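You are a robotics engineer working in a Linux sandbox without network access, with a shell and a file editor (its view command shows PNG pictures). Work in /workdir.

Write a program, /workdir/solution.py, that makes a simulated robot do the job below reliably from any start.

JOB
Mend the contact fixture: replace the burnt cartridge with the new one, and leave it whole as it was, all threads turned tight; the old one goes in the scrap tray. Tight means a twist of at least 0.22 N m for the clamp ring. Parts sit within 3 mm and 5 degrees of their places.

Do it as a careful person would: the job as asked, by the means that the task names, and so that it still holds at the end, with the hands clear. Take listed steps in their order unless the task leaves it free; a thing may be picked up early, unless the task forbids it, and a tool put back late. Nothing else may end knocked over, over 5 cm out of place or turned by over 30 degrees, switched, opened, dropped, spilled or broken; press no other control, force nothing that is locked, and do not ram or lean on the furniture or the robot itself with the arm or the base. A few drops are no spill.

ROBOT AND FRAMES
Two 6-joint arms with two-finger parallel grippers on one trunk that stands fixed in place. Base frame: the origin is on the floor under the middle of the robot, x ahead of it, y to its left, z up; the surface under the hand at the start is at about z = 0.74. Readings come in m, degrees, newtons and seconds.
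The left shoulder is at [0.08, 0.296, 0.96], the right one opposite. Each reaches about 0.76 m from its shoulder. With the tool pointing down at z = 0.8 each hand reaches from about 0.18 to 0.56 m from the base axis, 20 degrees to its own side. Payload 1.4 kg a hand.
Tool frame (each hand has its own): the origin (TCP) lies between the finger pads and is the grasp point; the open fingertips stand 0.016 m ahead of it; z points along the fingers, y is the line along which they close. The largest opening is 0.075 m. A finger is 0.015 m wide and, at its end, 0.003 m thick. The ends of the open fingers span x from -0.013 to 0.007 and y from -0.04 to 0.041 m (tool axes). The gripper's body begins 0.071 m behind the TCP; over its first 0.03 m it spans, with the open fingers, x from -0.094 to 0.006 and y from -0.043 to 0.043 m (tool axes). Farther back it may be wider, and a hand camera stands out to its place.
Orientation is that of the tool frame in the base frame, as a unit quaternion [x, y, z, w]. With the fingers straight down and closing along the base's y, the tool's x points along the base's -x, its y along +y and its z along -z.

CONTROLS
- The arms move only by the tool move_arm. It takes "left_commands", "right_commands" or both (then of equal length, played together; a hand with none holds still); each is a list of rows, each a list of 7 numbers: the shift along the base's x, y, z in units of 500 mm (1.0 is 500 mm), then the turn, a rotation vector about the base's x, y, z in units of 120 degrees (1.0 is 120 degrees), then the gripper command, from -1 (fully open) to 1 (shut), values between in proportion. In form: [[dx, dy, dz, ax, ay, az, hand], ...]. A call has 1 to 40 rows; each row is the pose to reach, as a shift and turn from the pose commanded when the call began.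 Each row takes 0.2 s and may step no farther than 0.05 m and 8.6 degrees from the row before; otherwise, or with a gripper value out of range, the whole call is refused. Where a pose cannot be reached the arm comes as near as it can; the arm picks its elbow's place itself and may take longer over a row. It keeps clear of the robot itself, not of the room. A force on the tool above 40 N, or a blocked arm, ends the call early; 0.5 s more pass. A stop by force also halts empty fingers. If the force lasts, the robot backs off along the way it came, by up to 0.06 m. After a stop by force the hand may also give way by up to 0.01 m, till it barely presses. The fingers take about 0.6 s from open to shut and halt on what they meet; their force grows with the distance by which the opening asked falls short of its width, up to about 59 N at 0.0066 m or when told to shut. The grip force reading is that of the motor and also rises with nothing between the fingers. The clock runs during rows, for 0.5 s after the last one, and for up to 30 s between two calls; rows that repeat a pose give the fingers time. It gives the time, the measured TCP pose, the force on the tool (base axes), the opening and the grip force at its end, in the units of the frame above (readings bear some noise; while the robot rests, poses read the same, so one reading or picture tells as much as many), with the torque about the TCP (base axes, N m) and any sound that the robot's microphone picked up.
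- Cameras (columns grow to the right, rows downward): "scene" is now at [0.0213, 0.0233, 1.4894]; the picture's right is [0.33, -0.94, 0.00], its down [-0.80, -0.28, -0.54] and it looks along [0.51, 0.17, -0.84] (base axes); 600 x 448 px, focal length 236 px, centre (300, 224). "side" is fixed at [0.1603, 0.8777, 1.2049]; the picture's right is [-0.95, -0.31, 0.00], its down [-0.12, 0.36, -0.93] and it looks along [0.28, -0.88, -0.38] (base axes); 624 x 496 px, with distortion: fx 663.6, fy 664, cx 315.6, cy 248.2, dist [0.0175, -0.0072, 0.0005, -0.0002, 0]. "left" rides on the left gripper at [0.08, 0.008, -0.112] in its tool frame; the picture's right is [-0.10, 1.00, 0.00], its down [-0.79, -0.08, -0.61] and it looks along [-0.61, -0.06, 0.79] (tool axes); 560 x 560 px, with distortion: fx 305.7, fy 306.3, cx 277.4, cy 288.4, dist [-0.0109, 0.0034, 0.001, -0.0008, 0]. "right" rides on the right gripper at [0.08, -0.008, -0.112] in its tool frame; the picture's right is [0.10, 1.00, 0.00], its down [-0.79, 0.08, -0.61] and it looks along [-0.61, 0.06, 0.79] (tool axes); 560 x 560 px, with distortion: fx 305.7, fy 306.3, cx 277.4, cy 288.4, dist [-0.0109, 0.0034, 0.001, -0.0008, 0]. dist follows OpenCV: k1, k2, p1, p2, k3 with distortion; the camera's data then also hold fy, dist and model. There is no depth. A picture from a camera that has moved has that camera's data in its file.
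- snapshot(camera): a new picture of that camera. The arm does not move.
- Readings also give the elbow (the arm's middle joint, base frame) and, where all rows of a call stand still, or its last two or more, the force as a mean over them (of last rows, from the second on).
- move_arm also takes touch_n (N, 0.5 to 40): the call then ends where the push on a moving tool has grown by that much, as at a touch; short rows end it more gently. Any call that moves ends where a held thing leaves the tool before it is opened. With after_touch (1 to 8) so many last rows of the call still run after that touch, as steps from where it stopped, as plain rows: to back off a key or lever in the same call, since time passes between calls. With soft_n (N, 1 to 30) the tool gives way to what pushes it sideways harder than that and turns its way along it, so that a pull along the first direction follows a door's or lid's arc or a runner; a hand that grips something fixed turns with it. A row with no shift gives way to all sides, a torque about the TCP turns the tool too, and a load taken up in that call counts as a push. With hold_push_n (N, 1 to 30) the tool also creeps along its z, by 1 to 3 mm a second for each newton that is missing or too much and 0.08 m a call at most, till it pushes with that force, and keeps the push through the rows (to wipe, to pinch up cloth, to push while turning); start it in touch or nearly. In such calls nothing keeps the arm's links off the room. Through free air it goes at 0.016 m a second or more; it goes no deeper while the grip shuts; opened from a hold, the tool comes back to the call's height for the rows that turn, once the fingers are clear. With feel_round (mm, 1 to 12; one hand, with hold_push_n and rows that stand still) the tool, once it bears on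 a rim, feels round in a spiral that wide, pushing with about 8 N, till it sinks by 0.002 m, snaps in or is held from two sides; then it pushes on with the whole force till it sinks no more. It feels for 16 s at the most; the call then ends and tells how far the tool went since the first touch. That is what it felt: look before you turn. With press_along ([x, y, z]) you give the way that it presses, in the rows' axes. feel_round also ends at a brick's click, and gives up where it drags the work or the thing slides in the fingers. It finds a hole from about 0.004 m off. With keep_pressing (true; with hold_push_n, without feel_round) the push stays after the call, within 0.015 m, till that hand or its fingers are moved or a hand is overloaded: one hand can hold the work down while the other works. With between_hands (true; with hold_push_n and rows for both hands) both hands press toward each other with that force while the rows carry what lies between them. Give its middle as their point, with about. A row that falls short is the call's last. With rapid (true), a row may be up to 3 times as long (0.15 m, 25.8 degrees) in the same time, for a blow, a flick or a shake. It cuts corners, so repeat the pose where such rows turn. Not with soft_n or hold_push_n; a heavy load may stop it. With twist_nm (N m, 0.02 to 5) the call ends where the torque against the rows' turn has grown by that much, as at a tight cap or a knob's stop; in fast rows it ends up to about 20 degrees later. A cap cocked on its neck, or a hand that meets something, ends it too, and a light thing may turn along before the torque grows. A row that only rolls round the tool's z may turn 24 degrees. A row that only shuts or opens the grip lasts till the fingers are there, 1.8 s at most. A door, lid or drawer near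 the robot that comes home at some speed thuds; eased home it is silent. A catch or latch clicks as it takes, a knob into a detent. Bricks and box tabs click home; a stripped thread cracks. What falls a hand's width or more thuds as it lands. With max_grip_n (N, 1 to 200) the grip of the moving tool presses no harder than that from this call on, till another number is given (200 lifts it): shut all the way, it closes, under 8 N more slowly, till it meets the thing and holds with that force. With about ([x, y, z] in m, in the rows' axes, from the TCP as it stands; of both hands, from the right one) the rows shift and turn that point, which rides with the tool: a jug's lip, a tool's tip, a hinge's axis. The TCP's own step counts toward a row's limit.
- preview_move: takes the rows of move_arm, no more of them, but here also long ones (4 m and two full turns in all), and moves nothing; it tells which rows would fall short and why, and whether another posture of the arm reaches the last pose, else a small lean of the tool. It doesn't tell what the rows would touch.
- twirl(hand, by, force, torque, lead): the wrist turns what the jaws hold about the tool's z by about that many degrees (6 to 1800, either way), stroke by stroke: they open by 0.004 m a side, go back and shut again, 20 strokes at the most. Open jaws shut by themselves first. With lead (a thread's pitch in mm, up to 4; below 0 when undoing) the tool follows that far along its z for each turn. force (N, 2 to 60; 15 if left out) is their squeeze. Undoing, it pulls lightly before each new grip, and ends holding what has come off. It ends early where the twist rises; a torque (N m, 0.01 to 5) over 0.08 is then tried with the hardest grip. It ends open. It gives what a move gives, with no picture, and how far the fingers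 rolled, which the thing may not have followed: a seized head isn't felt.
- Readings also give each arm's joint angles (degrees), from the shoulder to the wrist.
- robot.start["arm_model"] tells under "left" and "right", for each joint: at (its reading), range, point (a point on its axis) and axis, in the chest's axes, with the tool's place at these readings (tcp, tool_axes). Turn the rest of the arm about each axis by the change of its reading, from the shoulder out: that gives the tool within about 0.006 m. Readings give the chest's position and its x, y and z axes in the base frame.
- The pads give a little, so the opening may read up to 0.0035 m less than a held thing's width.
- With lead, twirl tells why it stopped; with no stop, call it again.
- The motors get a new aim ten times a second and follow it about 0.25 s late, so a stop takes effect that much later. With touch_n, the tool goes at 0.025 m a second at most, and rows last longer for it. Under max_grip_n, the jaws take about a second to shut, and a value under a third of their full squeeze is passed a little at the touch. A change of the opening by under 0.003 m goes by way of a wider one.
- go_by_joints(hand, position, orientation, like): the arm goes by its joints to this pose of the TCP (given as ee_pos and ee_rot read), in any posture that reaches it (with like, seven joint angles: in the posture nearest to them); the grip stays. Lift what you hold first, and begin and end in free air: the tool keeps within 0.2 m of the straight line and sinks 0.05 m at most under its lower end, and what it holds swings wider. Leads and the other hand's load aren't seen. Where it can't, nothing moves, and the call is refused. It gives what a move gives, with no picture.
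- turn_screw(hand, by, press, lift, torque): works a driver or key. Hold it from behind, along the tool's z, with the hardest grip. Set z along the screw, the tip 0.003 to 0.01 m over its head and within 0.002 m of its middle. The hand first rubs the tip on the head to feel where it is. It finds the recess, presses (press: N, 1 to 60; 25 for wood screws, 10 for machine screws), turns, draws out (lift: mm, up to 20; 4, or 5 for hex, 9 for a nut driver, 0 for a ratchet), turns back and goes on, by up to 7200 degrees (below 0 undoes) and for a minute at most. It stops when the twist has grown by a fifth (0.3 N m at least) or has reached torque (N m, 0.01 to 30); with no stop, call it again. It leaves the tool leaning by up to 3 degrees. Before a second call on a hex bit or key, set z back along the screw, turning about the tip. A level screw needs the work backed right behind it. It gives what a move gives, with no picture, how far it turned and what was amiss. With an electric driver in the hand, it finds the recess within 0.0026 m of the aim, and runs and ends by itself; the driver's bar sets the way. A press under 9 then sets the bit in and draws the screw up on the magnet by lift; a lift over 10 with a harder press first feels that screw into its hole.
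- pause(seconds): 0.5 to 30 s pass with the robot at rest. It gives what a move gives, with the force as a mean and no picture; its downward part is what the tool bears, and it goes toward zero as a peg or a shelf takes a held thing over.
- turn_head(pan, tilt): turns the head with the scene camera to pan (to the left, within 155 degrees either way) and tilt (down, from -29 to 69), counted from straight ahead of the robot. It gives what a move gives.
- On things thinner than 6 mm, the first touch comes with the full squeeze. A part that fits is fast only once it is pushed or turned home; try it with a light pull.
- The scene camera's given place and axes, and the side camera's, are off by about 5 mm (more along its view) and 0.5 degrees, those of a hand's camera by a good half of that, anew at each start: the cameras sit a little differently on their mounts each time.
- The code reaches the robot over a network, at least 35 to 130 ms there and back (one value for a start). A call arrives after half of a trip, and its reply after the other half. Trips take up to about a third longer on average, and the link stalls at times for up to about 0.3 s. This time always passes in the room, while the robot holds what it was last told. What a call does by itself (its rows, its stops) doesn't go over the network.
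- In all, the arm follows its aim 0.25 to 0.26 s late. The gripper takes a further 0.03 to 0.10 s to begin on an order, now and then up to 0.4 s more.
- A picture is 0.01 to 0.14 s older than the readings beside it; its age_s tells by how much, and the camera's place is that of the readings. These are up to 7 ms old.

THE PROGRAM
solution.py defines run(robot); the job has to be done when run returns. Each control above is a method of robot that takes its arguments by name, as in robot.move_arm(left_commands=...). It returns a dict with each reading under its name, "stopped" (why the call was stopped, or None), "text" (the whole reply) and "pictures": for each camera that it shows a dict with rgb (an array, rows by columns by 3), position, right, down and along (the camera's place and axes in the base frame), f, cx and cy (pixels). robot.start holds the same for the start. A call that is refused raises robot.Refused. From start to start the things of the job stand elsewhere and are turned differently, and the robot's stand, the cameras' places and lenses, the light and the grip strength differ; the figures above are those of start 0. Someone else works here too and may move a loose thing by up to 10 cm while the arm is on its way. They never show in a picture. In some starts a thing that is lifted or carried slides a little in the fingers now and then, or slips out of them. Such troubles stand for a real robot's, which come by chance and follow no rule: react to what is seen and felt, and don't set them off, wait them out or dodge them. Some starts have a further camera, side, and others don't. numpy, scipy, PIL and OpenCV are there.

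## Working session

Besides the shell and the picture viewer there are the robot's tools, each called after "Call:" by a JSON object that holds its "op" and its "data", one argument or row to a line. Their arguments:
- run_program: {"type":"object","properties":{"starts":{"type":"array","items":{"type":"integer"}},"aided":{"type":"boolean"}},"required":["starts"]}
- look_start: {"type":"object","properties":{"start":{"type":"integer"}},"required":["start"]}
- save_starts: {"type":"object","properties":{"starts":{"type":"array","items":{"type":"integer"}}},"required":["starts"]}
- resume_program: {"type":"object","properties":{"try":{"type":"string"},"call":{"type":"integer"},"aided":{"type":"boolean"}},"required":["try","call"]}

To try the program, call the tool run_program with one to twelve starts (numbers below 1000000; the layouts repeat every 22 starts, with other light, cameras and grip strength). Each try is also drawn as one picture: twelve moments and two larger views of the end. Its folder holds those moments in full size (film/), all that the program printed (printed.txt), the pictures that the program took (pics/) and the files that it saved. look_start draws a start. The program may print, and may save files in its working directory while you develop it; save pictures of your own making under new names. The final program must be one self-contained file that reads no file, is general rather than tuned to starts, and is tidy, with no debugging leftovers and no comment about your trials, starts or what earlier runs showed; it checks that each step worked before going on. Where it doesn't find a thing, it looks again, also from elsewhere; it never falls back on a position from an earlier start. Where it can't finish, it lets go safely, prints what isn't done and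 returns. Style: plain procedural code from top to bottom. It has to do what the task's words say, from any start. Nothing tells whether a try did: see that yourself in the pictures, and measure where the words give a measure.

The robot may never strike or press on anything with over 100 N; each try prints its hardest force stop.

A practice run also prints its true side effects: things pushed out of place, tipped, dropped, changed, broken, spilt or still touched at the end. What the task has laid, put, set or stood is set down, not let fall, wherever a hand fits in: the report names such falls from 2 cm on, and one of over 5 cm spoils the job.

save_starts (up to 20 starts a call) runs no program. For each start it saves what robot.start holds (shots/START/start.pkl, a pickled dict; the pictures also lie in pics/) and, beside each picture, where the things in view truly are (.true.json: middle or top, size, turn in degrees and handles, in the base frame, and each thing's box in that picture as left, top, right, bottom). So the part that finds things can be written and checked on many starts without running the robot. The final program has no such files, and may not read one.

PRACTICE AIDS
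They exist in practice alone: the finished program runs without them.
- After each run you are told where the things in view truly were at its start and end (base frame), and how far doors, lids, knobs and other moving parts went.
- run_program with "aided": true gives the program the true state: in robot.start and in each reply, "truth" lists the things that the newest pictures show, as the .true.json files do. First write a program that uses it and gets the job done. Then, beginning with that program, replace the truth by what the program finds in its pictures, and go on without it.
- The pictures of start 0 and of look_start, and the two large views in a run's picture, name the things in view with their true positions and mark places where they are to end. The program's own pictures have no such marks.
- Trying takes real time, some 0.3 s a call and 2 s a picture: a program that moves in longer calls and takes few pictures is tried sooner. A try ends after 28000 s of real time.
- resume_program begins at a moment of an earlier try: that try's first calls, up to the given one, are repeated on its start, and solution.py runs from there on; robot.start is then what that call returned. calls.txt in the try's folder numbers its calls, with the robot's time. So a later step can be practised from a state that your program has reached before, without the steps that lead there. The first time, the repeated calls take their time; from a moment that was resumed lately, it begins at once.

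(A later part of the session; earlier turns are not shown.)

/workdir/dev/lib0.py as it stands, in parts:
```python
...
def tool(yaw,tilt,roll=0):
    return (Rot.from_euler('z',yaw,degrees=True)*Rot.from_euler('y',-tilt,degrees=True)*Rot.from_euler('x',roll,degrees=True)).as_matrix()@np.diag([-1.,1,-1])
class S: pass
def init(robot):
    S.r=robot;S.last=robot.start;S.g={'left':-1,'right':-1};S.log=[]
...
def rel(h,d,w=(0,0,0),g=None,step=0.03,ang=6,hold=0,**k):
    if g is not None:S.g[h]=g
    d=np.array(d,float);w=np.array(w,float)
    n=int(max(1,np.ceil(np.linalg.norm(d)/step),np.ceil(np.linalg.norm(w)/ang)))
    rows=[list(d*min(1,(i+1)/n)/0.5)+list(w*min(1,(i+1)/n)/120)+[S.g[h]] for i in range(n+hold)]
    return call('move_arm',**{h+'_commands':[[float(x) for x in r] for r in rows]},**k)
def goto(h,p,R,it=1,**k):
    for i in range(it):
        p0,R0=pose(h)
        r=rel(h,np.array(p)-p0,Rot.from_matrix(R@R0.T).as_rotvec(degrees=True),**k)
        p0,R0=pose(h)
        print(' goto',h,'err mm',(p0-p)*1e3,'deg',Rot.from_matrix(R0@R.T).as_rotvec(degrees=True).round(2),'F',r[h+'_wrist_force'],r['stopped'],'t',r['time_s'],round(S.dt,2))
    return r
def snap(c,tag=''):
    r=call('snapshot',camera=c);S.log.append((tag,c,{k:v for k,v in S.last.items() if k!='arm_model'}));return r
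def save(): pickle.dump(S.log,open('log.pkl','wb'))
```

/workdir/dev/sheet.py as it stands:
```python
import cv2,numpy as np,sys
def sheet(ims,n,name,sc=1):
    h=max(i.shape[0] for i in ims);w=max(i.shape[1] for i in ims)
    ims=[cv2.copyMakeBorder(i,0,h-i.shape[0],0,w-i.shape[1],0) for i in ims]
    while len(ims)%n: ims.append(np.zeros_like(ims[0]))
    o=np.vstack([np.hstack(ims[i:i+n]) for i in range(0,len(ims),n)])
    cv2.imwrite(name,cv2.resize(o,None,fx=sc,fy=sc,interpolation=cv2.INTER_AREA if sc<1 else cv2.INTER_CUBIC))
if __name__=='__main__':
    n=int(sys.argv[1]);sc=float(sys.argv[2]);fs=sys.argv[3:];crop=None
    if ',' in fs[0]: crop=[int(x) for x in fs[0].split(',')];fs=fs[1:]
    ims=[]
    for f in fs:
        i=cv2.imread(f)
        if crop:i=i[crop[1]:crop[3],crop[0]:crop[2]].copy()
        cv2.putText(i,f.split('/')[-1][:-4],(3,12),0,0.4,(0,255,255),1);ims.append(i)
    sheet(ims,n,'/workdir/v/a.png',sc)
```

View /workdir/v/a.png

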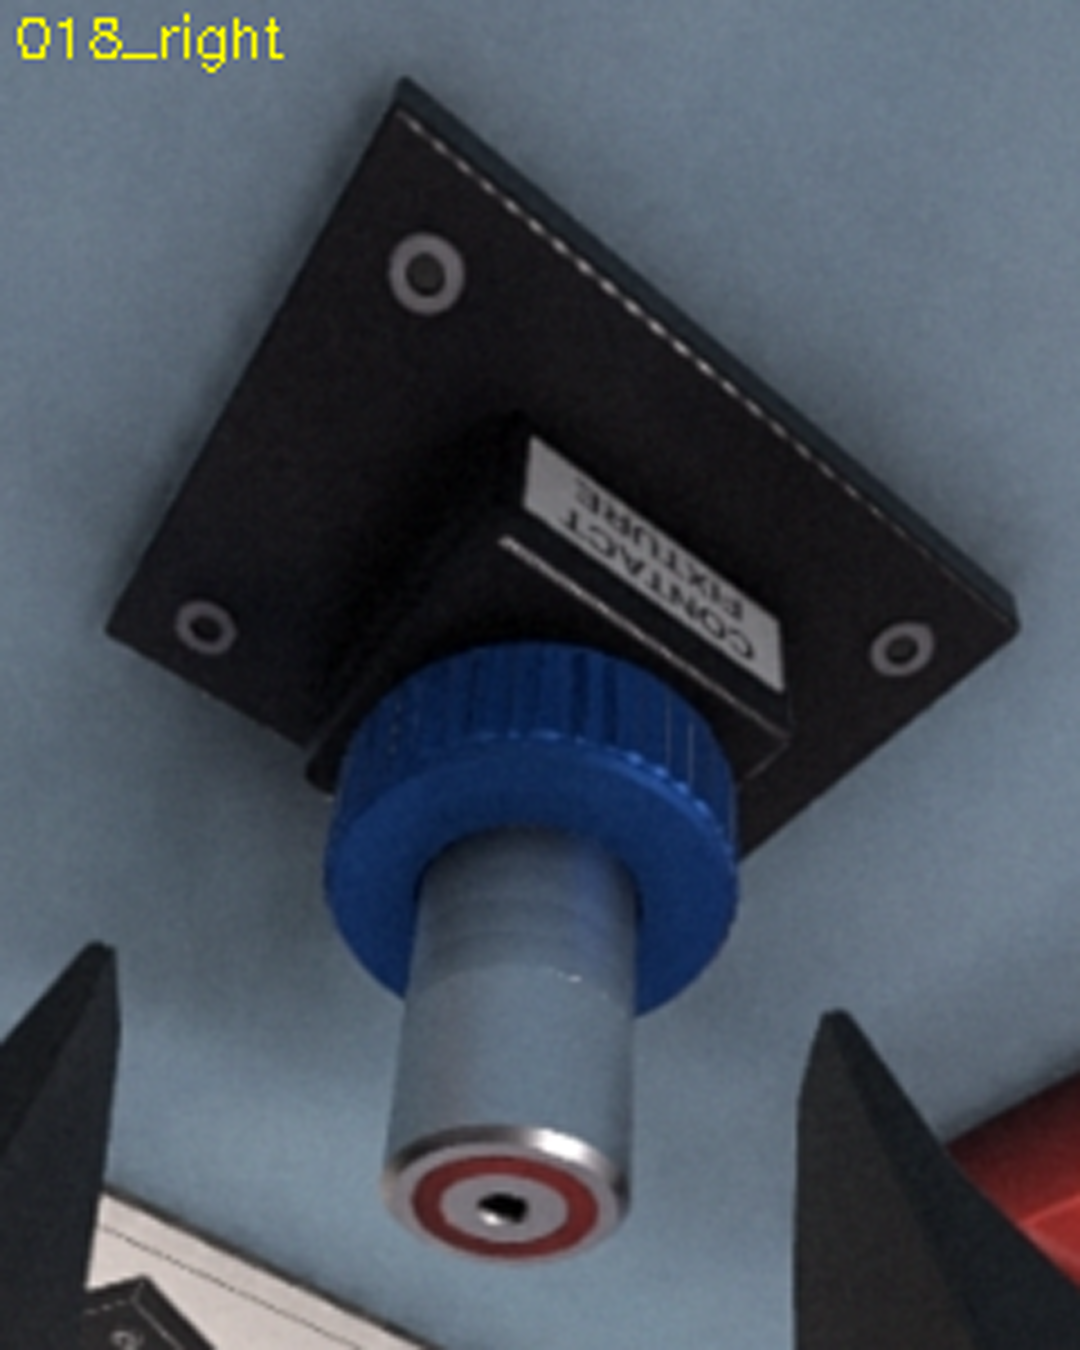

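```bash
cd /workdir
cat dev/lib0.py - > solution.py <<'E'
def run(robot):
    init(robot)
    T={t['name']:t for t in robot.start['truth'] if 'centre' in t}
    F=np.array(T['clamp ring']['centre'])*[1,1,0]
    h='right' if F[1]<=0 else 'left';sg=1 if h=='left' else -1
    o='left' if h=='right' else 'right'
    goto(o,[0.3,-sg*0.3,1.0],tool(0,10))
    base=np.degrees(np.arctan2(F[1]-0.3*sg,F[0]-0.06))
    rng=np.random.default_rng(int(F[1]*1000+500))
    for i in range(26):
        yaw=base+rng.uniform(-50,50);tilt=rng.uniform(15,35)
        u=np.array([np.cos(np.radians(yaw)),np.sin(np.radians(yaw)),0]);v=np.array([-u[1],u[0],0])
        p=F+[0,0,rng.uniform(0.872,0.92)]+u*rng.uniform(-0.07,0.0)+v*rng.uniform(-0.07,0.07)
        goto(h,p,tool(yaw,tilt),hold=2);snap(h,'v')
    goto(h,F+[-0.15,0,0.9],tool(base,20))
    for g in (-1,-0.5,0,0.5,1,-1):
        rel(h,[0,0,0],g=g,hold=4);snap(h,'g')
    S.log.append(('start',h,robot.start));save()
E
```

```text
(no output)
```

Call:
{"op": "run_program", "data": {
  "starts": [1,2,4,5,18],
  "aided": true
}}

```text
start 1: the program ran to its end; ended at 83 s after 66 calls; force stops 0; side effects: none; picture: runs/004_start1/film.png
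truly, at the start (base frame, m): new cartridge middle [0.541, -0.167, 0.76], turned 122.0 degrees; guide barrel middle [0.48, -0.05, 0.814], turned -90.0 degrees; clamp ring middle [0.48, -0.05, 0.79], turned -90.0 degrees; scrap tray top [0.49, 0.15, 0.744], turned -90.0 degrees; scrap tray middle [0.49, 0.15, 0.754], turned -90.0 degrees; spares holder middle [0.49, -0.23, 0.749], turned -90.0 degrees
truly, at the end (base frame, m): new cartridge middle [0.541, -0.167, 0.76], turned 122.0 degrees; guide barrel middle [0.48, -0.05, 0.814], turned -90.0 degrees; clamp ring middle [0.48, -0.05, 0.79], turned -90.0 degrees; scrap tray top [0.49, 0.15, 0.744], turned -90.0 degrees; spares holder middle [0.49, -0.23, 0.749], turned -90.0 degrees; scrap tray middle [0.49, 0.15, 0.754], turned -90.0 degrees; leaflet middle [0.759, -0.022, 0.873], turned -99.0 degrees
right err mm [-0.9197  1.3067 -3.0721] deg [-0.12  0.44  0.29] F [-0.3, 0.5, -0.2] None t 10.5 2.51
 goto right err mm [ 0.4509 -1.362   2.8603] deg [ 0.25 -0.39 -0.59] F [-0.3, 0.4, 1.0] None t 14.5 4.53
 goto right err mm [-0.8766  0.0245  0.2884] deg [ 0.92 -0.14  0.5 ] F [-0.5, -0.6, 0.3] None t 18.5 3.85
 goto right err mm [ 1.629   0.0737 -0.2795] deg [-0.37 -0.93 -0.51] F [0.7, -0.5, -0.2] None t 22.5 3.5
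 goto right err mm [-1.6308  1.9275  0.2004] deg [0.41 0.1  0.45] F [-1.5, -0.6, -0.3] None t 24.3 1.73
 goto right err mm [ 1.3981 -1.3931  0.0067] deg [-0.26 -0.19 -0.67] F [-0.8, -1.0, -0.1] None t 26.3 2.25
 goto right err mm [-1.1095 -1.4602  0.32  ] deg [0.46 0.3  0.65] F [-0.9, -1.4, 0.1] None t 28.3 1.67
 goto right err mm [2.885  0.6201 1.8415] deg [-0.09 -0.52 -0.82] F [0.2, -0.5, 0.3] None t 30.3 1.67
 goto right err mm [-3.4311  0.0726 -7.819 ] deg [-0.67  0.74  0.77] F [1.7, 0.5, -0.1] None t 32.2 1.34
 goto right err mm [0.9878 2.9317 1.8795] deg [ 0.58 -0.18  0.34] F [-0.2, 0.4, -0.2] None t 34.2 1.75
 goto right err mm [-0.4972 -2.229   3.9944] deg [-0.18 -0.05 -0.35] F [0.3, 0.1, 0.5] None t 38.0 2.58
 goto right err mm [ 1.631  -2.9302 -4.345 ] deg [-0.82  0.45 -0.63] F [1.0, 0.8, 0.1] None t 40.8 1.52
 goto right err mm [-0.982   3.6105  3.475 ] deg [ 0.71 -0.57  0.88] F [1.0, 1.2, 1.1] None t 43.0 1.77
 goto right err mm [ 0.5043 -1.6167 -3.6783] deg [-0.89  0.28 -0.56] F [1.0, 1.1, -0.4] None t 45.0 1.26
 goto right err mm [-0.2368  0.6302  3.206 ] deg [ 0.7  -0.86  0.36] F [-1.1, -0.7, 0.3] None t 47.8 2.55
 goto right err mm [-0.0179 -0.5641 -1.9936] deg [-0.67 -0.32 -0.16] F [0.6, 0.1, 0.4] None t 51.2 2.15
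 goto right err mm [ 1.0095 -0.4448  3.4095] deg [ 0.42 -0.52  0.09] F [2.3, 1.3, -0.5] None t 54.1 1.73
 goto right err mm [ 0.6894 -0.7117 -0.0867] deg [-0.24 -0.43 -0.45] F [-0.5, -1.3, 0.0] None t 56.1 0.97
 goto right err mm [-2.7132  2.9408 -5.6714] deg [-0.79  0.69  0.34] F [0.9, 0.9, 0.2] None t 59.1 2.1
 goto right err mm [-0.0678 -1.2087  6.3854] deg [ 0.28 -0.71  0.26] F [-1.8, -0.1, -0.7] None t 61.3 1.66
 goto right err mm [ 0.5981 -0.4992 -3.6081] deg [-0.64  1.09  0.34] F [0.4, 0.9, -0.5] None t 63.5 1.26
 goto right err mm [ 1.2849 -0.6594 -2.0764] deg [-0.05 -0.62 -0.68] F [-0.6, 0.0, -0.6] None t 65.5 1.15
 goto right err mm [-0.4029  0.2501  5.554 ] deg [ 0.26 -0.44  0.22] F [-1.5, -0.5, 0.3] None t 68.3 1.92
 goto right err mm [ 1.9 -0.5 -3.1] deg [-0.74 -0.01 -0.63] F [2.7, 1.7, 1.2] None t 70.7 1.58

start 2: the program ran to its end; ended at 84 s after 66 calls; force stops 0; side effects: none; picture: runs/004_start2/film.png
truly, at the start (base frame, m): new cartridge middle [0.388, -0.041, 0.76], turned -151.0 degrees; guide barrel middle [0.48, 0.0, 0.814], turned -90.0 degrees; clamp ring middle [0.48, 0.0, 0.79], turned -90.0 degrees; scrap tray top [0.49, 0.2, 0.744], turned -90.0 degrees; scrap tray middle [0.49, 0.2, 0.754], turned -90.0 degrees; spares holder middle [0.49, -0.18, 0.749], turned -90.0 degrees
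truly, at the end (base frame, m): new cartridge middle [0.388, -0.041, 0.76], turned -151.0 degrees; guide barrel middle [0.48, 0.0, 0.814], turned -90.0 degrees; clamp ring middle [0.48, 0.0, 0.79], turned -90.0 degrees; scrap tray top [0.49, 0.2, 0.744], turned -90.0 degrees; spares holder middle [0.49, -0.18, 0.749], turned -90.0 degrees; scrap tray middle [0.49, 0.2, 0.754], turned -90.0 degrees
t err mm [-1.5282  0.1655  4.4158] deg [ 0.67 -0.52 -0.2 ] F [-1.9, 0.0, -0.5] None t 12.3 2.32
 goto right err mm [ 0.7767 -2.4768 -4.714 ] deg [-0.13  0.76  0.51] F [2.9, 0.9, -0.2] None t 15.3 3.85
 goto right err mm [0.1109 1.1409 4.2775] deg [ 0.54 -0.59  0.07] F [-1.3, -1.2, -0.8] None t 17.1 1.55
 goto right err mm [-0.1307  2.065  -4.5225] deg [-0.44 -0.3  -0.65] F [1.3, 0.8, -0.4] None t 20.7 3.19
 goto right err mm [ 0.8265 -1.3919  4.7257] deg [ 0.74 -0.43  0.56] F [-0.8, -1.8, -1.2] None t 22.5 1.65
 goto right err mm [-2.2822  2.3431 -3.5787] deg [-0.01  0.75  0.27] F [4.9, 3.6, 0.9] None t 25.9 3.46
 goto right err mm [ 1.7644 -2.4115  0.0286] deg [ 0.04  0.39 -0.86] F [1.4, 0.5, -0.8] None t 27.7 1.69
 goto right err mm [-2.9776 -0.6945  3.9322] deg [-0.15 -0.36  0.3 ] F [-1.4, -0.7, 0.3] None t 29.7 2.01
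 goto right err mm [ 1.1523  2.3423 -4.3431] deg [ 0.25 -0.13  0.34] F [0.1, -1.0, 0.0] None t 32.0 1.68
 goto right err mm [3.0231 0.0855 4.7601] deg [ 0.37 -0.56 -0.43] F [2.0, 0.5, 0.4] None t 35.0 2.39
 goto right err mm [-2.2301 -1.1231 -5.3834] deg [-0.52  0.76  0.21] F [5.9, 1.5, 0.6] None t 36.9 1.36
 goto right err mm [ 2.4033 -0.322   5.2294] deg [ 0.17 -0.61  0.45] F [-0.3, -1.3, -0.8] None t 40.8 2.82
 goto right err mm [-1.5357  0.4719 -2.784 ] deg [-0.68 -0.41 -0.51] F [-0.1, -1.0, 0.5] None t 44.0 2.06
 goto right err mm [-1.1094  0.9547  2.9201] deg [ 0.61 -0.43  0.63] F [-1.0, -1.7, -0.2] None t 47.5 2.1
 goto right err mm [ 1.3823 -0.7923 -3.5707] deg [-0.56 -0.33 -0.95] F [0.1, -0.1, 0.4] None t 51.8 3.54
 goto right err mm [ 1.7459 -1.2985 -1.7458] deg [-0.18  0.21  0.26] F [1.3, 0.4, -0.6] None t 53.8 1.22
 goto right err mm [-2.9806  0.9448  6.4093] deg [ 0.42 -0.57  0.33] F [0.9, 0.1, -0.1] None t 55.6 1.06
 goto right err mm [ 0.8378 -0.9913 -5.9593] deg [-0.27  0.77 -0.15] F [0.6, 0.3, 0.0] None t 57.5 1.35
 goto right err mm [ 1.567   0.6354 -1.093 ] deg [ 0.35 -0.19 -0.48] F [0.7, 0.2, -0.2] None t 60.2 1.47
 goto right err mm [-1.46    2.2896  3.6933] deg [ 0.26 -0.51  0.19] F [-1.2, -0.6, -0.7] None t 61.7 0.92
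 goto right err mm [-3.1019 -2.6195 -5.9948] deg [-0.98  1.15  0.24] F [0.6, 0.2, -0.1] None t 63.6 1.08
 goto right err mm [3.2076 0.1102 8.1564] deg [-0.29 -1.29  0.5 ] F [-0.3, -0.9, 0.2] None t 67.2 2.38
 goto right err mm [-0.2039  1.3807 -1.1605] deg [-0.26 -0.44 -0.46] F [-1.1, 0.0, 0.7] None t 70.0 1.74
 goto right err mm [ 0.7 -0.4 -1.3] deg [-0.05  0.74  0.34] F [2.1, 1.7, 1.2] None t 71.8 1.25

start 4: the program ran to its end; ended at 77 s after 66 calls; force stops 0; side effects: none; picture: runs/004_start4/film.png
truly, at the start (base frame, m): new cartridge middle [0.321, 0.039, 0.76], turned -157.0 degrees; guide barrel middle [0.48, 0.1, 0.814], turned -90.0 degrees; clamp ring middle [0.48, 0.1, 0.79], turned -90.0 degrees; scrap tray top [0.49, 0.3, 0.744], turned -90.0 degrees; scrap tray middle [0.49, 0.3, 0.754], turned -90.0 degrees; spares holder middle [0.49, -0.08, 0.749], turned -90.0 degrees
truly, at the end (base frame, m): new cartridge middle [0.321, 0.039, 0.76], turned -157.0 degrees; guide barrel middle [0.48, 0.1, 0.814], turned -90.0 degrees; clamp ring middle [0.48, 0.1, 0.79], turned -90.0 degrees; scrap tray top [0.49, 0.3, 0.744], turned -90.0 degrees; scrap tray middle [0.49, 0.3, 0.754], turned -90.0 degrees; spares holder middle [0.49, -0.08, 0.749], turned -90.0 degrees; leaflet middle [0.766, 0.027, 0.873], turned -97.0 degrees
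3, -0.4] None t 11.6 2.01
 goto left err mm [ 0.7021 -1.4147  3.0965] deg [-0.35 -0.54  0.02] F [-1.5, 0.9, 0.4] None t 13.8 1.44
 goto left err mm [-1.5999  0.4285 -3.5663] deg [-0.72  0.53 -0.3 ] F [1.0, 0.1, -0.8] None t 17.6 2.21
 goto left err mm [0.3927 0.5934 0.1156] deg [-0.21 -0.52  0.56] F [0.8, -1.3, 0.2] None t 21.2 2.55
 goto left err mm [-0.3054 -0.6273  2.8823] deg [-0.43 -0.02 -0.55] F [-2.2, 2.9, -0.2] None t 22.9 1.31
 goto left err mm [0.4892 1.1354 1.5442] deg [ 0.22 -0.32  0.15] F [0.0, 0.2, 0.5] None t 24.7 1.03
 goto left err mm [-0.0933  1.8971 -5.2867] deg [0.8  1.13 0.7 ] F [1.1, -0.3, -0.1] None t 26.5 1.08
 goto left err mm [-0.9763 -2.0318  3.9887] deg [-1.   -0.52 -0.79] F [-0.2, 1.0, 0.7] None t 27.9 0.85
 goto left err mm [ 1.36    0.4125 -0.6193] deg [ 0.6  -0.58  0.26] F [-2.4, -0.3, -0.7] None t 29.8 1.36
 goto left err mm [ 0.419  -1.0251 -2.4668] deg [-0.59  0.15 -0.19] F [0.7, -0.4, -0.5] None t 32.6 1.66
 goto left err mm [-0.9624  0.7255  3.6803] deg [ 0.   -0.87  0.42] F [-1.0, -0.5, -0.2] None t 34.8 1.32
 goto left err mm [-2.8297  1.4393 -2.7822] deg [-0.22  1.16 -0.47] F [1.4, 0.4, 1.2] None t 36.8 1.54
 goto left err mm [ 1.8323 -2.8464  3.1546] deg [-0.17 -0.98 -0.71] F [-4.0, 1.6, 0.0] None t 38.4 1.01
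 goto left err mm [1.5504 1.4718 0.216 ] deg [-0.21  0.19  0.44] F [-0.8, 0.5, -0.6] None t 40.6 1.5
 goto left err mm [-0.4533 -0.4982 -1.296 ] deg [ 0.35 -0.72  0.67] F [-0.2, 1.2, -0.2] None t 44.9 2.57
 goto left err mm [-0.5032 -1.1323  1.494 ] deg [-0.46  0.23 -0.54] F [-0.4, -0.6, 0.2] None t 46.5 1.01
 goto left err mm [-2.0528  0.839  -2.2654] deg [ 0.14  0.73 -0.3 ] F [-0.4, 0.1, 0.4] None t 48.9 1.29
 goto left err mm [ 2.107   1.2251 -2.2591] deg [0.19 0.12 0.4 ] F [0.7, 0.6, -0.3] None t 50.7 1.06
 goto left err mm [ 2.0801  0.0889 -0.2565] deg [-0.02 -0.39  0.42] F [0.8, -0.3, -0.3] None t 53.3 1.41
 goto left err mm [-1.6054 -0.392   3.6294] deg [-0.55 -0.38 -0.34] F [-0.6, 0.7, -0.5] None t 56.8 1.85
 goto left err mm [ 0.8949  1.7949 -2.9334] deg [ 0.7  -0.07  0.36] F [1.5, -0.1, -0.2] None t 59.6 1.69
 goto left err mm [-2.033  -1.3867  2.9494] deg [-0.54 -0.22 -0.64] F [-0.5, 0.1, -0.4] None t 61.4 1.39
 goto left err mm [-0.9961 -0.9933 -5.8732] deg [0.38 0.23 0.25] F [0.3, 0.1, -0.6] None t 62.8 0.77
 goto left err mm [1.189  1.9253 6.0002] deg [-0.07 -0.23 -0.12] F [1.1, 0.2, 0.3] None t 65.0 1.37
 goto left err mm [ 2.   0.4 -2.9] deg [0.69 0.28 0.72] F [2.3, -1.3, -0.8] None t 66.6 1.02

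start 5: the program ran to its end; ended at 78 s after 66 calls; force stops 0; side effects: none; picture: runs/004_start5/film.png
truly, at the start (base frame, m): new cartridge middle [0.488, -0.011, 0.76], turned -139.0 degrees; guide barrel middle [0.48, -0.1, 0.814], turned -90.0 degrees; clamp ring middle [0.48, -0.1, 0.79], turned -90.0 degrees; scrap tray top [0.49, 0.1, 0.744], turned -90.0 degrees; scrap tray middle [0.49, 0.1, 0.754], turned -90.0 degrees; spares holder middle [0.49, -0.28, 0.749], turned -90.0 degrees
truly, at the end (base frame, m): new cartridge middle [0.488, -0.011, 0.76], turned -139.0 degrees; guide barrel middle [0.48, -0.1, 0.814], turned -90.0 degrees; clamp ring middle [0.48, -0.1, 0.79], turned -90.0 degrees; scrap tray top [0.49, 0.1, 0.744], turned -90.0 degrees; spares holder middle [0.49, -0.28, 0.749], turned -90.0 degrees; scrap tray middle [0.49, 0.1, 0.754], turned -90.0 degrees; leaflet middle [0.698, -0.09, 0.873], turned -97.0 degrees
1.41
 goto right err mm [-0.1216  1.0562  0.0313] deg [ 0.26 -0.1   0.55] F [1.6, 0.8, 0.0] None t 9.8 1.3
 goto right err mm [1.2318 0.6087 1.6711] deg [ 0.06 -0.6  -0.16] F [0.3, -0.7, -0.1] None t 11.9 2.27
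 goto right err mm [-0.2259 -0.7083  0.4528] deg [-0.48 -0.58 -0.55] F [-0.4, -0.8, 0.1] None t 15.3 3.64
 goto right err mm [-0.3139 -0.6881 -3.8884] deg [0.25 0.96 0.68] F [0.9, 0.6, -0.1] None t 17.2 1.52
 goto right err mm [ 0.5809 -0.5965 -0.9221] deg [-0.21 -0.17 -0.24] F [-0.1, -0.3, 0.0] None t 18.8 1.32
 goto right err mm [-1.2127  0.6896  6.6464] deg [ 0.27 -0.77  0.45] F [-0.9, -1.2, 0.1] None t 20.3 1.33
 goto right err mm [-0.3361  0.1172 -6.5927] deg [-0.21  1.11  0.11] F [0.7, 0.7, 1.1] None t 22.1 1.68
 goto right err mm [2.3303 0.7184 5.7313] deg [ 0.69 -0.74 -0.49] F [-0.6, 0.4, 0.2] None t 25.0 2.83
 goto right err mm [ 0.5141 -0.9969 -4.0543] deg [0.39 0.29 0.3 ] F [1.6, 0.9, 0.4] None t 28.9 3.58
 goto right err mm [-0.6356  0.9738  4.5954] deg [ 0.11 -0.42 -0.73] F [-1.7, 0.5, 0.3] None t 32.7 3.05
 goto right err mm [-0.125  -1.0432 -1.1894] deg [ 0.98 -0.32  0.55] F [-0.9, -1.8, 0.1] None t 36.8 3.21
 goto right err mm [-1.6885  0.3096 -0.5205] deg [-0.36 -0.66 -0.42] F [-0.5, -1.2, -0.5] None t 39.8 1.85
 goto right err mm [-1.5715  0.382   1.7694] deg [ 0.49  0.26 -0.03] F [-0.9, -0.7, -0.9] None t 41.3 0.92
 goto right err mm [ 3.4249 -0.4331 -0.9134] deg [0.14 0.15 0.37] F [0.3, 0.9, 0.4] None t 44.5 2.5
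 goto right err mm [-0.2685 -0.8069 -2.4101] deg [-0.43 -0.05 -0.15] F [-2.4, -1.3, -0.2] None t 46.0 1.16
 goto right err mm [-0.7734  0.9043  2.025 ] deg [-0.42 -0.03 -0.18] F [-0.8, 0.9, 1.2] None t 49.7 3.13
 goto right err mm [-0.6407 -1.1407 -4.4375] deg [0.24 0.59 0.46] F [0.3, 0.2, 0.4] None t 51.5 1.2
 goto right err mm [-0.3924  1.3565  0.3576] deg [ 0.02 -0.31 -0.54] F [-0.4, 0.3, -0.3] None t 53.6 1.17
 goto right err mm [ 2.0363 -1.205   3.7922] deg [ 0.15 -0.37  0.38] F [-0.5, -0.5, 0.2] None t 56.9 1.96
 goto right err mm [-0.7287  1.666  -4.6054] deg [-0.01  0.72  0.26] F [-0.1, 0.0, 0.2] None t 58.7 1.29
 goto right err mm [-0.3509 -0.7471  1.5899] deg [-0.29 -0.07 -0.64] F [0.2, 0.8, -0.5] None t 61.2 1.36
 goto right err mm [-0.6454 -3.0265  4.3574] deg [ 0.75 -0.28  0.35] F [0.6, 0.1, 0.3] None t 63.3 1.2
 goto right err mm [ 0.4223  3.6047 -1.2438] deg [ 0.15 -0.19  0.63] F [-0.6, -0.6, 0.6] None t 65.3 1.48
 goto right err mm [-0.1 -1.4 -1. ] deg [-0.24  0.62 -0.97] F [1.5, 0.5, 0.9] None t 67.0 1.11

start 18: the program ran to its end; ended at 83 s after 66 calls; force stops 0; side effects: none; picture: runs/004_start18/film.png
truly, at the start (base frame, m): new cartridge middle [0.408, 0.035, 0.76], turned -65.0 degrees; guide barrel middle [0.53, 0.1, 0.814], turned -90.0 degrees; clamp ring middle [0.53, 0.1, 0.79], turned -90.0 degrees; scrap tray top [0.54, 0.3, 0.744], turned -90.0 degrees; spares holder middle [0.54, -0.08, 0.749], turned -90.0 degrees; scrap tray middle [0.54, 0.3, 0.754], turned -90.0 degrees
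truly, at the end (base frame, m): new cartridge middle [0.408, 0.035, 0.76], turned -65.0 degrees; guide barrel middle [0.53, 0.1, 0.814], turned -90.0 degrees; clamp ring middle [0.53, 0.1, 0.79], turned -90.0 degrees; scrap tray top [0.54, 0.3, 0.744], turned -90.0 degrees; spares holder middle [0.54, -0.08, 0.749], turned -90.0 degrees; scrap tray middle [0.54, 0.3, 0.754], turned -90.0 degrees
 0.1] None t 12.0 1.74
 goto left err mm [ 1.0209 -0.8794  6.3965] deg [-0.36 -0.6  -0.05] F [-1.2, 0.5, 0.1] None t 14.4 1.44
 goto left err mm [ 0.1229  1.4331 -7.4663] deg [-0.32  0.36 -0.22] F [-1.1, 0.2, -0.9] None t 18.4 4.09
 goto left err mm [-0.2275 -1.3338  1.2156] deg [-0.24 -0.27  0.16] F [0.6, -0.5, 0.3] None t 22.2 3.6
 goto left err mm [0.7684 0.9224 4.0823] deg [-0.19 -0.16 -0.41] F [-0.1, 0.3, -0.5] None t 24.0 1.46
 goto left err mm [-2.8555 -1.5124  0.0442] deg [ 0.03 -0.07  0.52] F [-2.2, -0.6, -0.4] None t 26.0 2.07
 goto left err mm [ 0.9251  2.5272 -3.3867] deg [0.72 0.88 0.18] F [1.8, -0.1, -0.8] None t 27.9 1.76
 goto left err mm [ 1.7663 -0.7921  4.2887] deg [-0.73 -0.71 -0.46] F [-4.8, 2.9, -0.6] None t 29.5 1.27
 goto left err mm [-0.4857 -0.4448  0.3807] deg [ 0.52 -0.14  0.2 ] F [-1.8, 0.7, -0.8] None t 31.5 2.02
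 goto left err mm [-0.7817 -0.1444 -5.0668] deg [-0.59  0.2  -0.26] F [0.7, 0.6, 0.8] None t 34.5 2.17
 goto left err mm [ 0.2627 -0.6724  5.4803] deg [ 0.04 -0.67  0.43] F [-2.2, 0.4, -0.3] None t 36.9 2.11
 goto left err mm [ 0.0045  2.183  -6.1822] deg [-0.18  0.69 -0.62] F [1.7, -0.1, -1.1] None t 39.1 1.6
 goto left err mm [ 0.1741 -2.5389  4.8546] deg [-0.14 -0.88 -0.24] F [-1.2, 0.6, 0.3] None t 40.8 1.01
 goto left err mm [ 0.5953  0.8464 -0.484 ] deg [-0.14  0.35  0.56] F [-0.3, 0.4, -0.7] None t 43.2 1.33
 goto left err mm [-0.4182 -0.4703  0.604 ] deg [ 0.31 -0.75  0.2 ] F [-1.4, 0.8, 0.0] None t 47.6 2.83
 goto left err mm [-1.6735 -0.3308  0.194 ] deg [-0.33  0.33 -0.37] F [-0.2, 0.1, 1.0] None t 49.6 1.45
 goto left err mm [0.2358 0.2008 0.4346] deg [-0.14  0.23 -0.19] F [-1.3, 0.0, 0.3] None t 52.2 1.63
 goto left err mm [ 1.5079  1.1769 -3.9591] deg [0.09 0.77 0.08] F [1.3, -0.1, -0.3] None t 54.2 1.16
 goto left err mm [0.1581 1.1539 0.0435] deg [-0.27 -0.18  0.79] F [0.3, 0.4, -0.9] None t 57.0 2.04
 goto left err mm [-0.0471 -1.5268  2.9294] deg [-0.17 -0.39 -0.68] F [-1.5, 0.8, -0.1] None t 60.1 1.94
 goto left err mm [ 1.5879  1.6871 -4.3334] deg [ 0.53 -0.36  0.89] F [1.0, 0.2, 0.3] None t 63.1 1.84
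 goto left err mm [-1.7698 -1.6678  6.4494] deg [-0.55 -0.25 -1.13] F [-0.4, 0.8, -1.0] None t 65.1 1.21
 goto left err mm [-0.5884 -1.3761 -7.0732] deg [0.59 0.55 0.43] F [-1.0, 0.6, -0.5] None t 66.7 1.44
 goto left err mm [-0.1455  1.7167  7.6002] deg [-0.23 -0.68 -0.12] F [-1.3, 1.3, -0.1] None t 69.1 1.5
 goto left err mm [ 2.   1.9 -5.5] deg [0.66 0.38 0.56] F [3.1, -0.3, -0.5] None t 70.9 1.15
```

```bash
cd /workdir; cat > /tmp/a.py <<'E'
import numpy as np,json,cv2
from scipy.optimize import least_squares
from scipy.spatial.transform import Rotation as Rot
np.set_printoptions(precision=4,suppress=True,linewidth=200)
c=json.load(open('runs/003_start1/pics/018_right.json'))
K=np.array([[c['f'],0,c['cx']],[0,c['fy'],c['cy']],[0,0,1]]);D=np.array(c['dist'])
R0=np.array([c['right'],c['down'],c['along']]).T;p0=np.array(c['position'])-[.48,-.05,.74]
uv=np.array([(405,78),(398,108),(107,630),(1020,630),(1015,598),(427,274),(206,627),(902,649),(532,437),(525,503),(783,691),(779,621),(503,1207),(497,540),(790,735),(308,775)])
uv=(uv+.5)/4.5-.5+[170,30]
def r(x):
    a,b,t,sa,sb,lx,ly,z0,z1,bh,bw=x[6:]
    P=np.array([(-a,-b,0),(-a,-b,t),(a,-b,t),(-a,b,t),(-a,b,0),(-sa,-sb,t),(sa,-sb,t),(-sa,sb,t),(-lx,-ly,z0),(-lx,-ly,z1),(-lx,ly,z1),(-lx,ly,z0),(0,0,.098),(-lx,-bw,bh),(-lx,bw,bh),(lx,-bw,bh)])
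    R=Rot.from_rotvec(x[3:6]).as_matrix()@R0
    q=cv2.projectPoints((P-p0-x[:3])@R,np.zeros(3),np.zeros(3),K,D)[0][:,0]
    return (q-uv).ravel()
s=least_squares(r,[0]*6+[.04,.045,.006,.03,.035,.02,.02,.01,.02,.03,.022])
print(s.x,np.degrees(s.x[3:6]),s.fun)
E
python3 /tmp/a.py
```

```text
[-0.007  -0.0039  0.0015 -0.0312 -0.0345 -0.0034  0.0389  0.0489  0.0076  0.028   0.0382  0.0221  0.02    0.0117  0.025   0.0324  0.0218] [-1.79   -1.9773 -0.1924] [ 0.2809  0.1608 -0.0043  0.7448 -0.386   0.534   0.8069  0.8327  0.2837 -0.1371  0.2522 -0.0279  0.3787 -1.4115  0.4196 -0.8424 -0.8717 -0.0582 -0.9448  0.3251 -0.9147 -0.3773 -0.8372  0.0092
  0.1733  0.0143  1.2951 -1.0869  0.3751  0.4198 -0.4327  0.7457]
```

```bash
cd /workdir; cat > dev/vis0.py <<'E'
import numpy as np,cv2,pickle
from scipy.spatial.transform import Rotation as Rot
from scipy.optimize import least_squares
from scipy.ndimage import map_coordinates
np.set_printoptions(precision=4,suppress=True,linewidth=200)
def proj(c,P):
    x,y=P[...,0]/P[...,2],P[...,1]/P[...,2];k1,k2,p1,p2,k3=c.get('dist',np.zeros(5));r=x*x+y*y;k=1+r*(k1+r*(k2+r*k3))
    return np.stack([c['f']*(x*k+2*p1*x*y+p2*(r+2*x*x))+c['cx'],c.get('fy',c['f'])*(y*k+p1*(r+2*y*y)+2*p2*x*y)+c['cy']],-1)
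def campose(c): return np.array(c['position']),Rot.from_matrix(np.array([c['right'],c['down'],c['along']]).T).as_matrix()
def line(a,b,n,out):
    s=(np.arange(n)[:,None]+.5)/n;a=np.array(a,float);b=np.array(b,float)
    return a+(b-a)*s,np.tile((b-a)/np.linalg.norm(b-a),(n,1)),np.tile(np.array(out,float),(n,1))
def circ(c,r,n,sg=1):
    a=np.arange(n)*2*np.pi/n;u=np.c_[np.cos(a),np.sin(a),0*a]
    return np.array(c)+r*u,np.c_[-u[:,1],u[:,0],0*a],u*sg
DIM=dict(a=.04,b=.05,t=.008,a0=.04,b0=.05,sa=.029,sb=.039,sr=.004,sz=.008,lx=.022,ly=.02,z0=.012,z1=.025,ro=.0095,ri=.006,rz=.098)
def model(d,cam):
    G=[]
    for sx,sy in((1,0),(-1,0),(0,1),(0,-1)):
        face=cam[0]*sx+cam[1]*sy>(.04 if sx else .05)
        z=0 if face else d['t'];a,b=(d['a0'],d['b0']) if face else (d['a'],d['b'])
        if sx:G.append(line((sx*a,-.047,z),(sx*a,.047,z),30,(sx,0,0))+(0,))
        else:G.append(line((-.037,sy*b,z),(.037,sy*b,z),24,(0,sy,0))+(0,))
    for sx in(1,-1):
        for sy in(1,-1):G.append(circ((sx*d['sa'],sy*d['sb'],d['sz']),d['sr'],12,-1)+(1,))
    x=-d['lx'];y=d['ly']
    G+=[line((x,-.018,d['z0']),(x,.018,d['z0']),12,(0,0,1))+(2,),line((x,-.018,d['z1']),(x,.018,d['z1']),12,(0,0,-1))+(2,),line((x,y,.014),(x,y,.023),4,(0,-1,0))+(2,),line((x,-y,.014),(x,-y,.023),4,(0,1,0))+(2,)]
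    G+=[circ((0,0,d['rz']),d['ro'],24,1)+(3,),circ((0,0,d['rz']),d['ri'],16,-1)+(3,)]
    return [np.vstack([g[i] for g in G]) for i in range(3)]+[np.concatenate([[g[3]]*len(g[0]) for g in G])]
def hidden(P,cam):
    h=np.zeros(len(P),bool)
    for s in np.linspace(.02,.9,60):
        Q=P+(cam-P)*s;r=np.hypot(Q[:,0],Q[:,1]);z=Q[:,2]
        h|=((abs(Q[:,0])<.023)&(abs(Q[:,1])<.024)&(z<.034)&(P[:,2]<.01))|((r<.0245)&(z>.040)&(z<.061))|((r<.014)&(z<.1)&(P[:,2]<.09))
    return h
def chans(rgb):
    f=cv2.GaussianBlur(rgb.astype(np.float32),(0,0),.6)
    return f.mean(2),(f[...,1]+f[...,2])/2-f[...,0]
def normals(c,p,R,P,T,O):
    uv=proj(c,(P-p)@R);t=proj(c,(P+T*1e-4-p)@R)-uv;o=proj(c,(P+O*1e-4-p)@R)-uv
    n=np.c_[-t[:,1],t[:,0]];n/=np.linalg.norm(n,axis=1)[:,None];n*=np.sign((n*o).sum(1))[:,None]
    return uv,n
def prof(ch,kind,uv,n,s):
    q=uv[:,None]+n[:,None]*s[None,:,None];out=np.zeros(q.shape[:2])
    for i,m in((0,kind!=3),(1,kind==3)):out[m]=map_coordinates(ch[i],[q[m][...,1],q[m][...,0]],order=1,mode='nearest')
    return out
def search(ch,kind,uv,n,reach):
    s=np.arange(-reach-1,reach+1.01,.5);v=prof(ch,kind,uv,n,s);g=(v[:,2:]-v[:,:-2]);s=s[1:-1]
    i=np.argmax(g[:,1:-1],1)+1;k=np.arange(len(i));a,b,c=g[k,i-1],g[k,i],g[k,i+1]
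    off=s[i]+.5*np.clip(.5*(a-c)/np.minimum(a-2*b+c,-1e-6),-1,1)
    return off,b*((b>=a)&(b>=c))
def fingers(uv): return (uv[:,1]>228)&((uv[:,0]<205)|(uv[:,0]>340))|(uv[:,1]>380)|(uv<4).any(1)|(uv>555).any(1)
def fit(c,p,R,d=DIM,coarse=True):
    ch=chans(c['rgb'])
    if coarse:
        P,T,O,K=model(d,p);v=~hidden(P,p);P,T,O,K=P[v],T[v],O[v],K[v];uv,n=normals(c,p,R,P,T,O)
        g=cv2.GaussianBlur(np.log(ch[0]+10),(0,0),2.5);gx,gy=cv2.Sobel(g,-1,1,0),cv2.Sobel(g,-1,0,1);m=K==0;uv,n=uv[m],n[m]
        sh=np.stack(np.meshgrid(np.arange(-50,51,2),np.arange(-50,51,2)),-1).reshape(-1,2)
        q=np.clip(np.round(uv[None]+sh[:,None]).astype(int),0,559)
        sc=np.clip(gx[q[...,1],q[...,0]]*n[:,0]+gy[q[...,1],q[...,0]]*n[:,1],-.8,.8).sum(1);s=sh[sc.argmax()]
        a=np.r_[(uv.mean(0)-[c['cx'],c['cy']])/c['f'],1];b=a+np.r_[s/c['f'],0]
        R=R@Rot.align_vectors([a],[b])[0].as_matrix()
    p0,R0=p,R
    for reach in(9,7,5,3,2,1.5):
        P,T,O,K=model(d,p);uv,n=normals(c,p,R,P,T,O);off,g=search(ch,K,uv,n,reach)
        v=~hidden(P,p)&~fingers(uv)&(g>3)
        if reach>5:v&=K==0
        tgt=uv+n*off[:,None]
        def r(x):
            RR=Rot.from_rotvec(x[3:]).as_matrix()@R
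            return np.r_[((proj(c,(P[v]-p-x[:3])@RR)-tgt[v])*n[v]).sum(1),(p+x[:3]-p0)/.02,Rot.from_matrix(RR@R0.T).as_rotvec()/.1]
        s=least_squares(r,np.zeros(6),loss='cauchy',f_scale=reach/5,x_scale=[1,1,1,5,5,5]);p=p+s.x[:3];R=Rot.from_rotvec(s.x[3:]).as_matrix()@R
    return p,R,(v,tgt,n,K,s.fun[:-6])
def load(run):
    L=pickle.load(open(f'/workdir/runs/{run}/log.pkl','rb'));st=L[-1][2]
    F=np.array([t for t in st['truth'] if t['name']=='clamp ring'][0]['centre']);F[2]=.74
    return L,st,F
E
cat > dev/fitall.py <<'E'
from vis0 import *
import sys
V=[]
for s in(1,2,4,5,18):
    L,st,F=load(f'004_start{s}')
    for tag,h,r in L:
        if tag!='v':continue
        c=r['pictures'][h];p,R=campose(c);V.append(dict(s=s,h=h,r=r,c=c,p0=p-F,R0=R,p=p-F,R=R,F=F,st=st))
d=dict(DIM);keys=[k for k in d if k not in('rz',)]
for it in range(4):
    for v in V:v['p'],v['R'],v['m']=fit(v['c'],v['p'],v['R'],d,it==0)
    A=[];B=[]
    for v in V:
        m,tgt,n,K,res=v['m']
        def r(x):
            dd={**d,**{k:d[k]+x[6+i] for i,k in enumerate(keys)}};P=model(dd,v['p'])[0]
            return ((proj(v['c'],(P[m]-v['p']-x[:3])@(Rot.from_rotvec(x[3:6]).as_matrix()@v['R']))-tgt[m])*n[m]).sum(1)
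        x=np.zeros(6+len(keys));r0=r(x);J=np.array([(r(x+e*1e-5)-r0)/1e-5 for e in np.eye(len(x))]).T
        w=1/np.sqrt(1+(r0/.6)**2);J*=w[:,None];r0=r0*w
        Q=np.linalg.qr(J[:,:6])[0];A.append(J[:,6:]-Q@(Q.T@J[:,6:]));B.append(r0-Q@(Q.T@r0))
    A=np.vstack(A);B=np.concatenate(B);x=np.linalg.lstsq(A,-B,rcond=None)[0]
    for i,k in enumerate(keys):d[k]+=x[i]
    print({k:round(float(x)*1e3,2) for k,x in d.items()},np.median([np.median(abs(v['m'][4])) for v in V]),max(np.median(abs(v['m'][4])) for v in V))
pickle.dump((d,V),open('/tmp/V.pkl','wb'))
for s in(1,2,4,5,18):
    W=[v for v in V if v['s']==s]
    dp=np.array([v['p']-v['p0'] for v in W])*1e3;dr=np.array([Rot.from_matrix(v['R']@v['R0'].T).as_rotvec(degrees=True) for v in W])
    print(s,dp.mean(0).round(1),dp.std(0).round(1),dr.mean(0).round(2),dr.std(0).round(2))
E
cd dev; time python3 fitall.py
```

```text
{'a': 39.39, 'b': 49.11, 't': 7.07, 'a0': 39.15, 'b0': 49.16, 'sa': 28.2, 'sb': 38.09, 'sr': 4.05, 'sz': 8.47, 'lx': 22.22, 'ly': 19.78, 'z0': 11.92, 'z1': 26.4, 'ro': 9.31, 'ri': 6.02, 'rz': 98.0} 0.26234310710595504 0.46444221386300655
{'a': 38.45, 'b': 48.18, 't': 6.86, 'a0': 37.93, 'b0': 48.01, 'sa': 27.31, 'sb': 37.26, 'sr': 4.02, 'sz': 8.86, 'lx': 22.07, 'ly': 19.39, 'z0': 12.67, 'z1': 27.63, 'ro': 9.04, 'ri': 5.89, 'rz': 98.0} 0.21241084911898409 0.4485302625681538
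{'a': 37.98, 'b': 47.87, 't': 6.94, 'a0': 37.63, 'b0': 47.69, 'sa': 27.04, 'sb': 37.05, 'sr': 4.0, 'sz': 8.91, 'lx': 22.05, 'ly': 19.27, 'z0': 12.94, 'z1': 28.01, 'ro': 8.95, 'ri': 5.83, 'rz': 98.0} 0.13413500824789376 0.304601595695912
{'a': 37.87, 'b': 47.82, 't': 6.97, 'a0': 37.59, 'b0': 47.64, 'sa': 27.0, 'sb': 37.01, 'sr': 3.99, 'sz': 8.9, 'lx': 22.08, 'ly': 19.25, 'z0': 13.03, 'z1': 28.11, 'ro': 8.95, 'ri': 5.82, 'rz': 98.0} 0.11529669983692845 0.24996869876878783
1 [1.4 2.2 0.9] [3.3 2.9 2.3] [-3.    0.3  -0.33] [0.15 0.95 0.24]
2 [-3.1 -3.   3.1] [2.  4.9 1. ] [-0.56  0.45 -0.31] [0.22 0.46 0.12]
4 [ 7.7  2.6 -5.2] [3.4 3.7 1.6] [-0.65  4.33  0.78] [0.51 0.11 0.33]
5 [ 4.2 -4.4 -0.3] [1.2 2.7 0.5] [-1.35  0.97  1.19] [0.38 0.19 0.14]
18 [-1.4 -3.2 -1.7] [0.9 0.9 1.4] [ 0.73 -0.34  1.12] [0.26 0.39 0.16]
real	1m8.456s
user	1m6.050s
sys	0m2.480s
```

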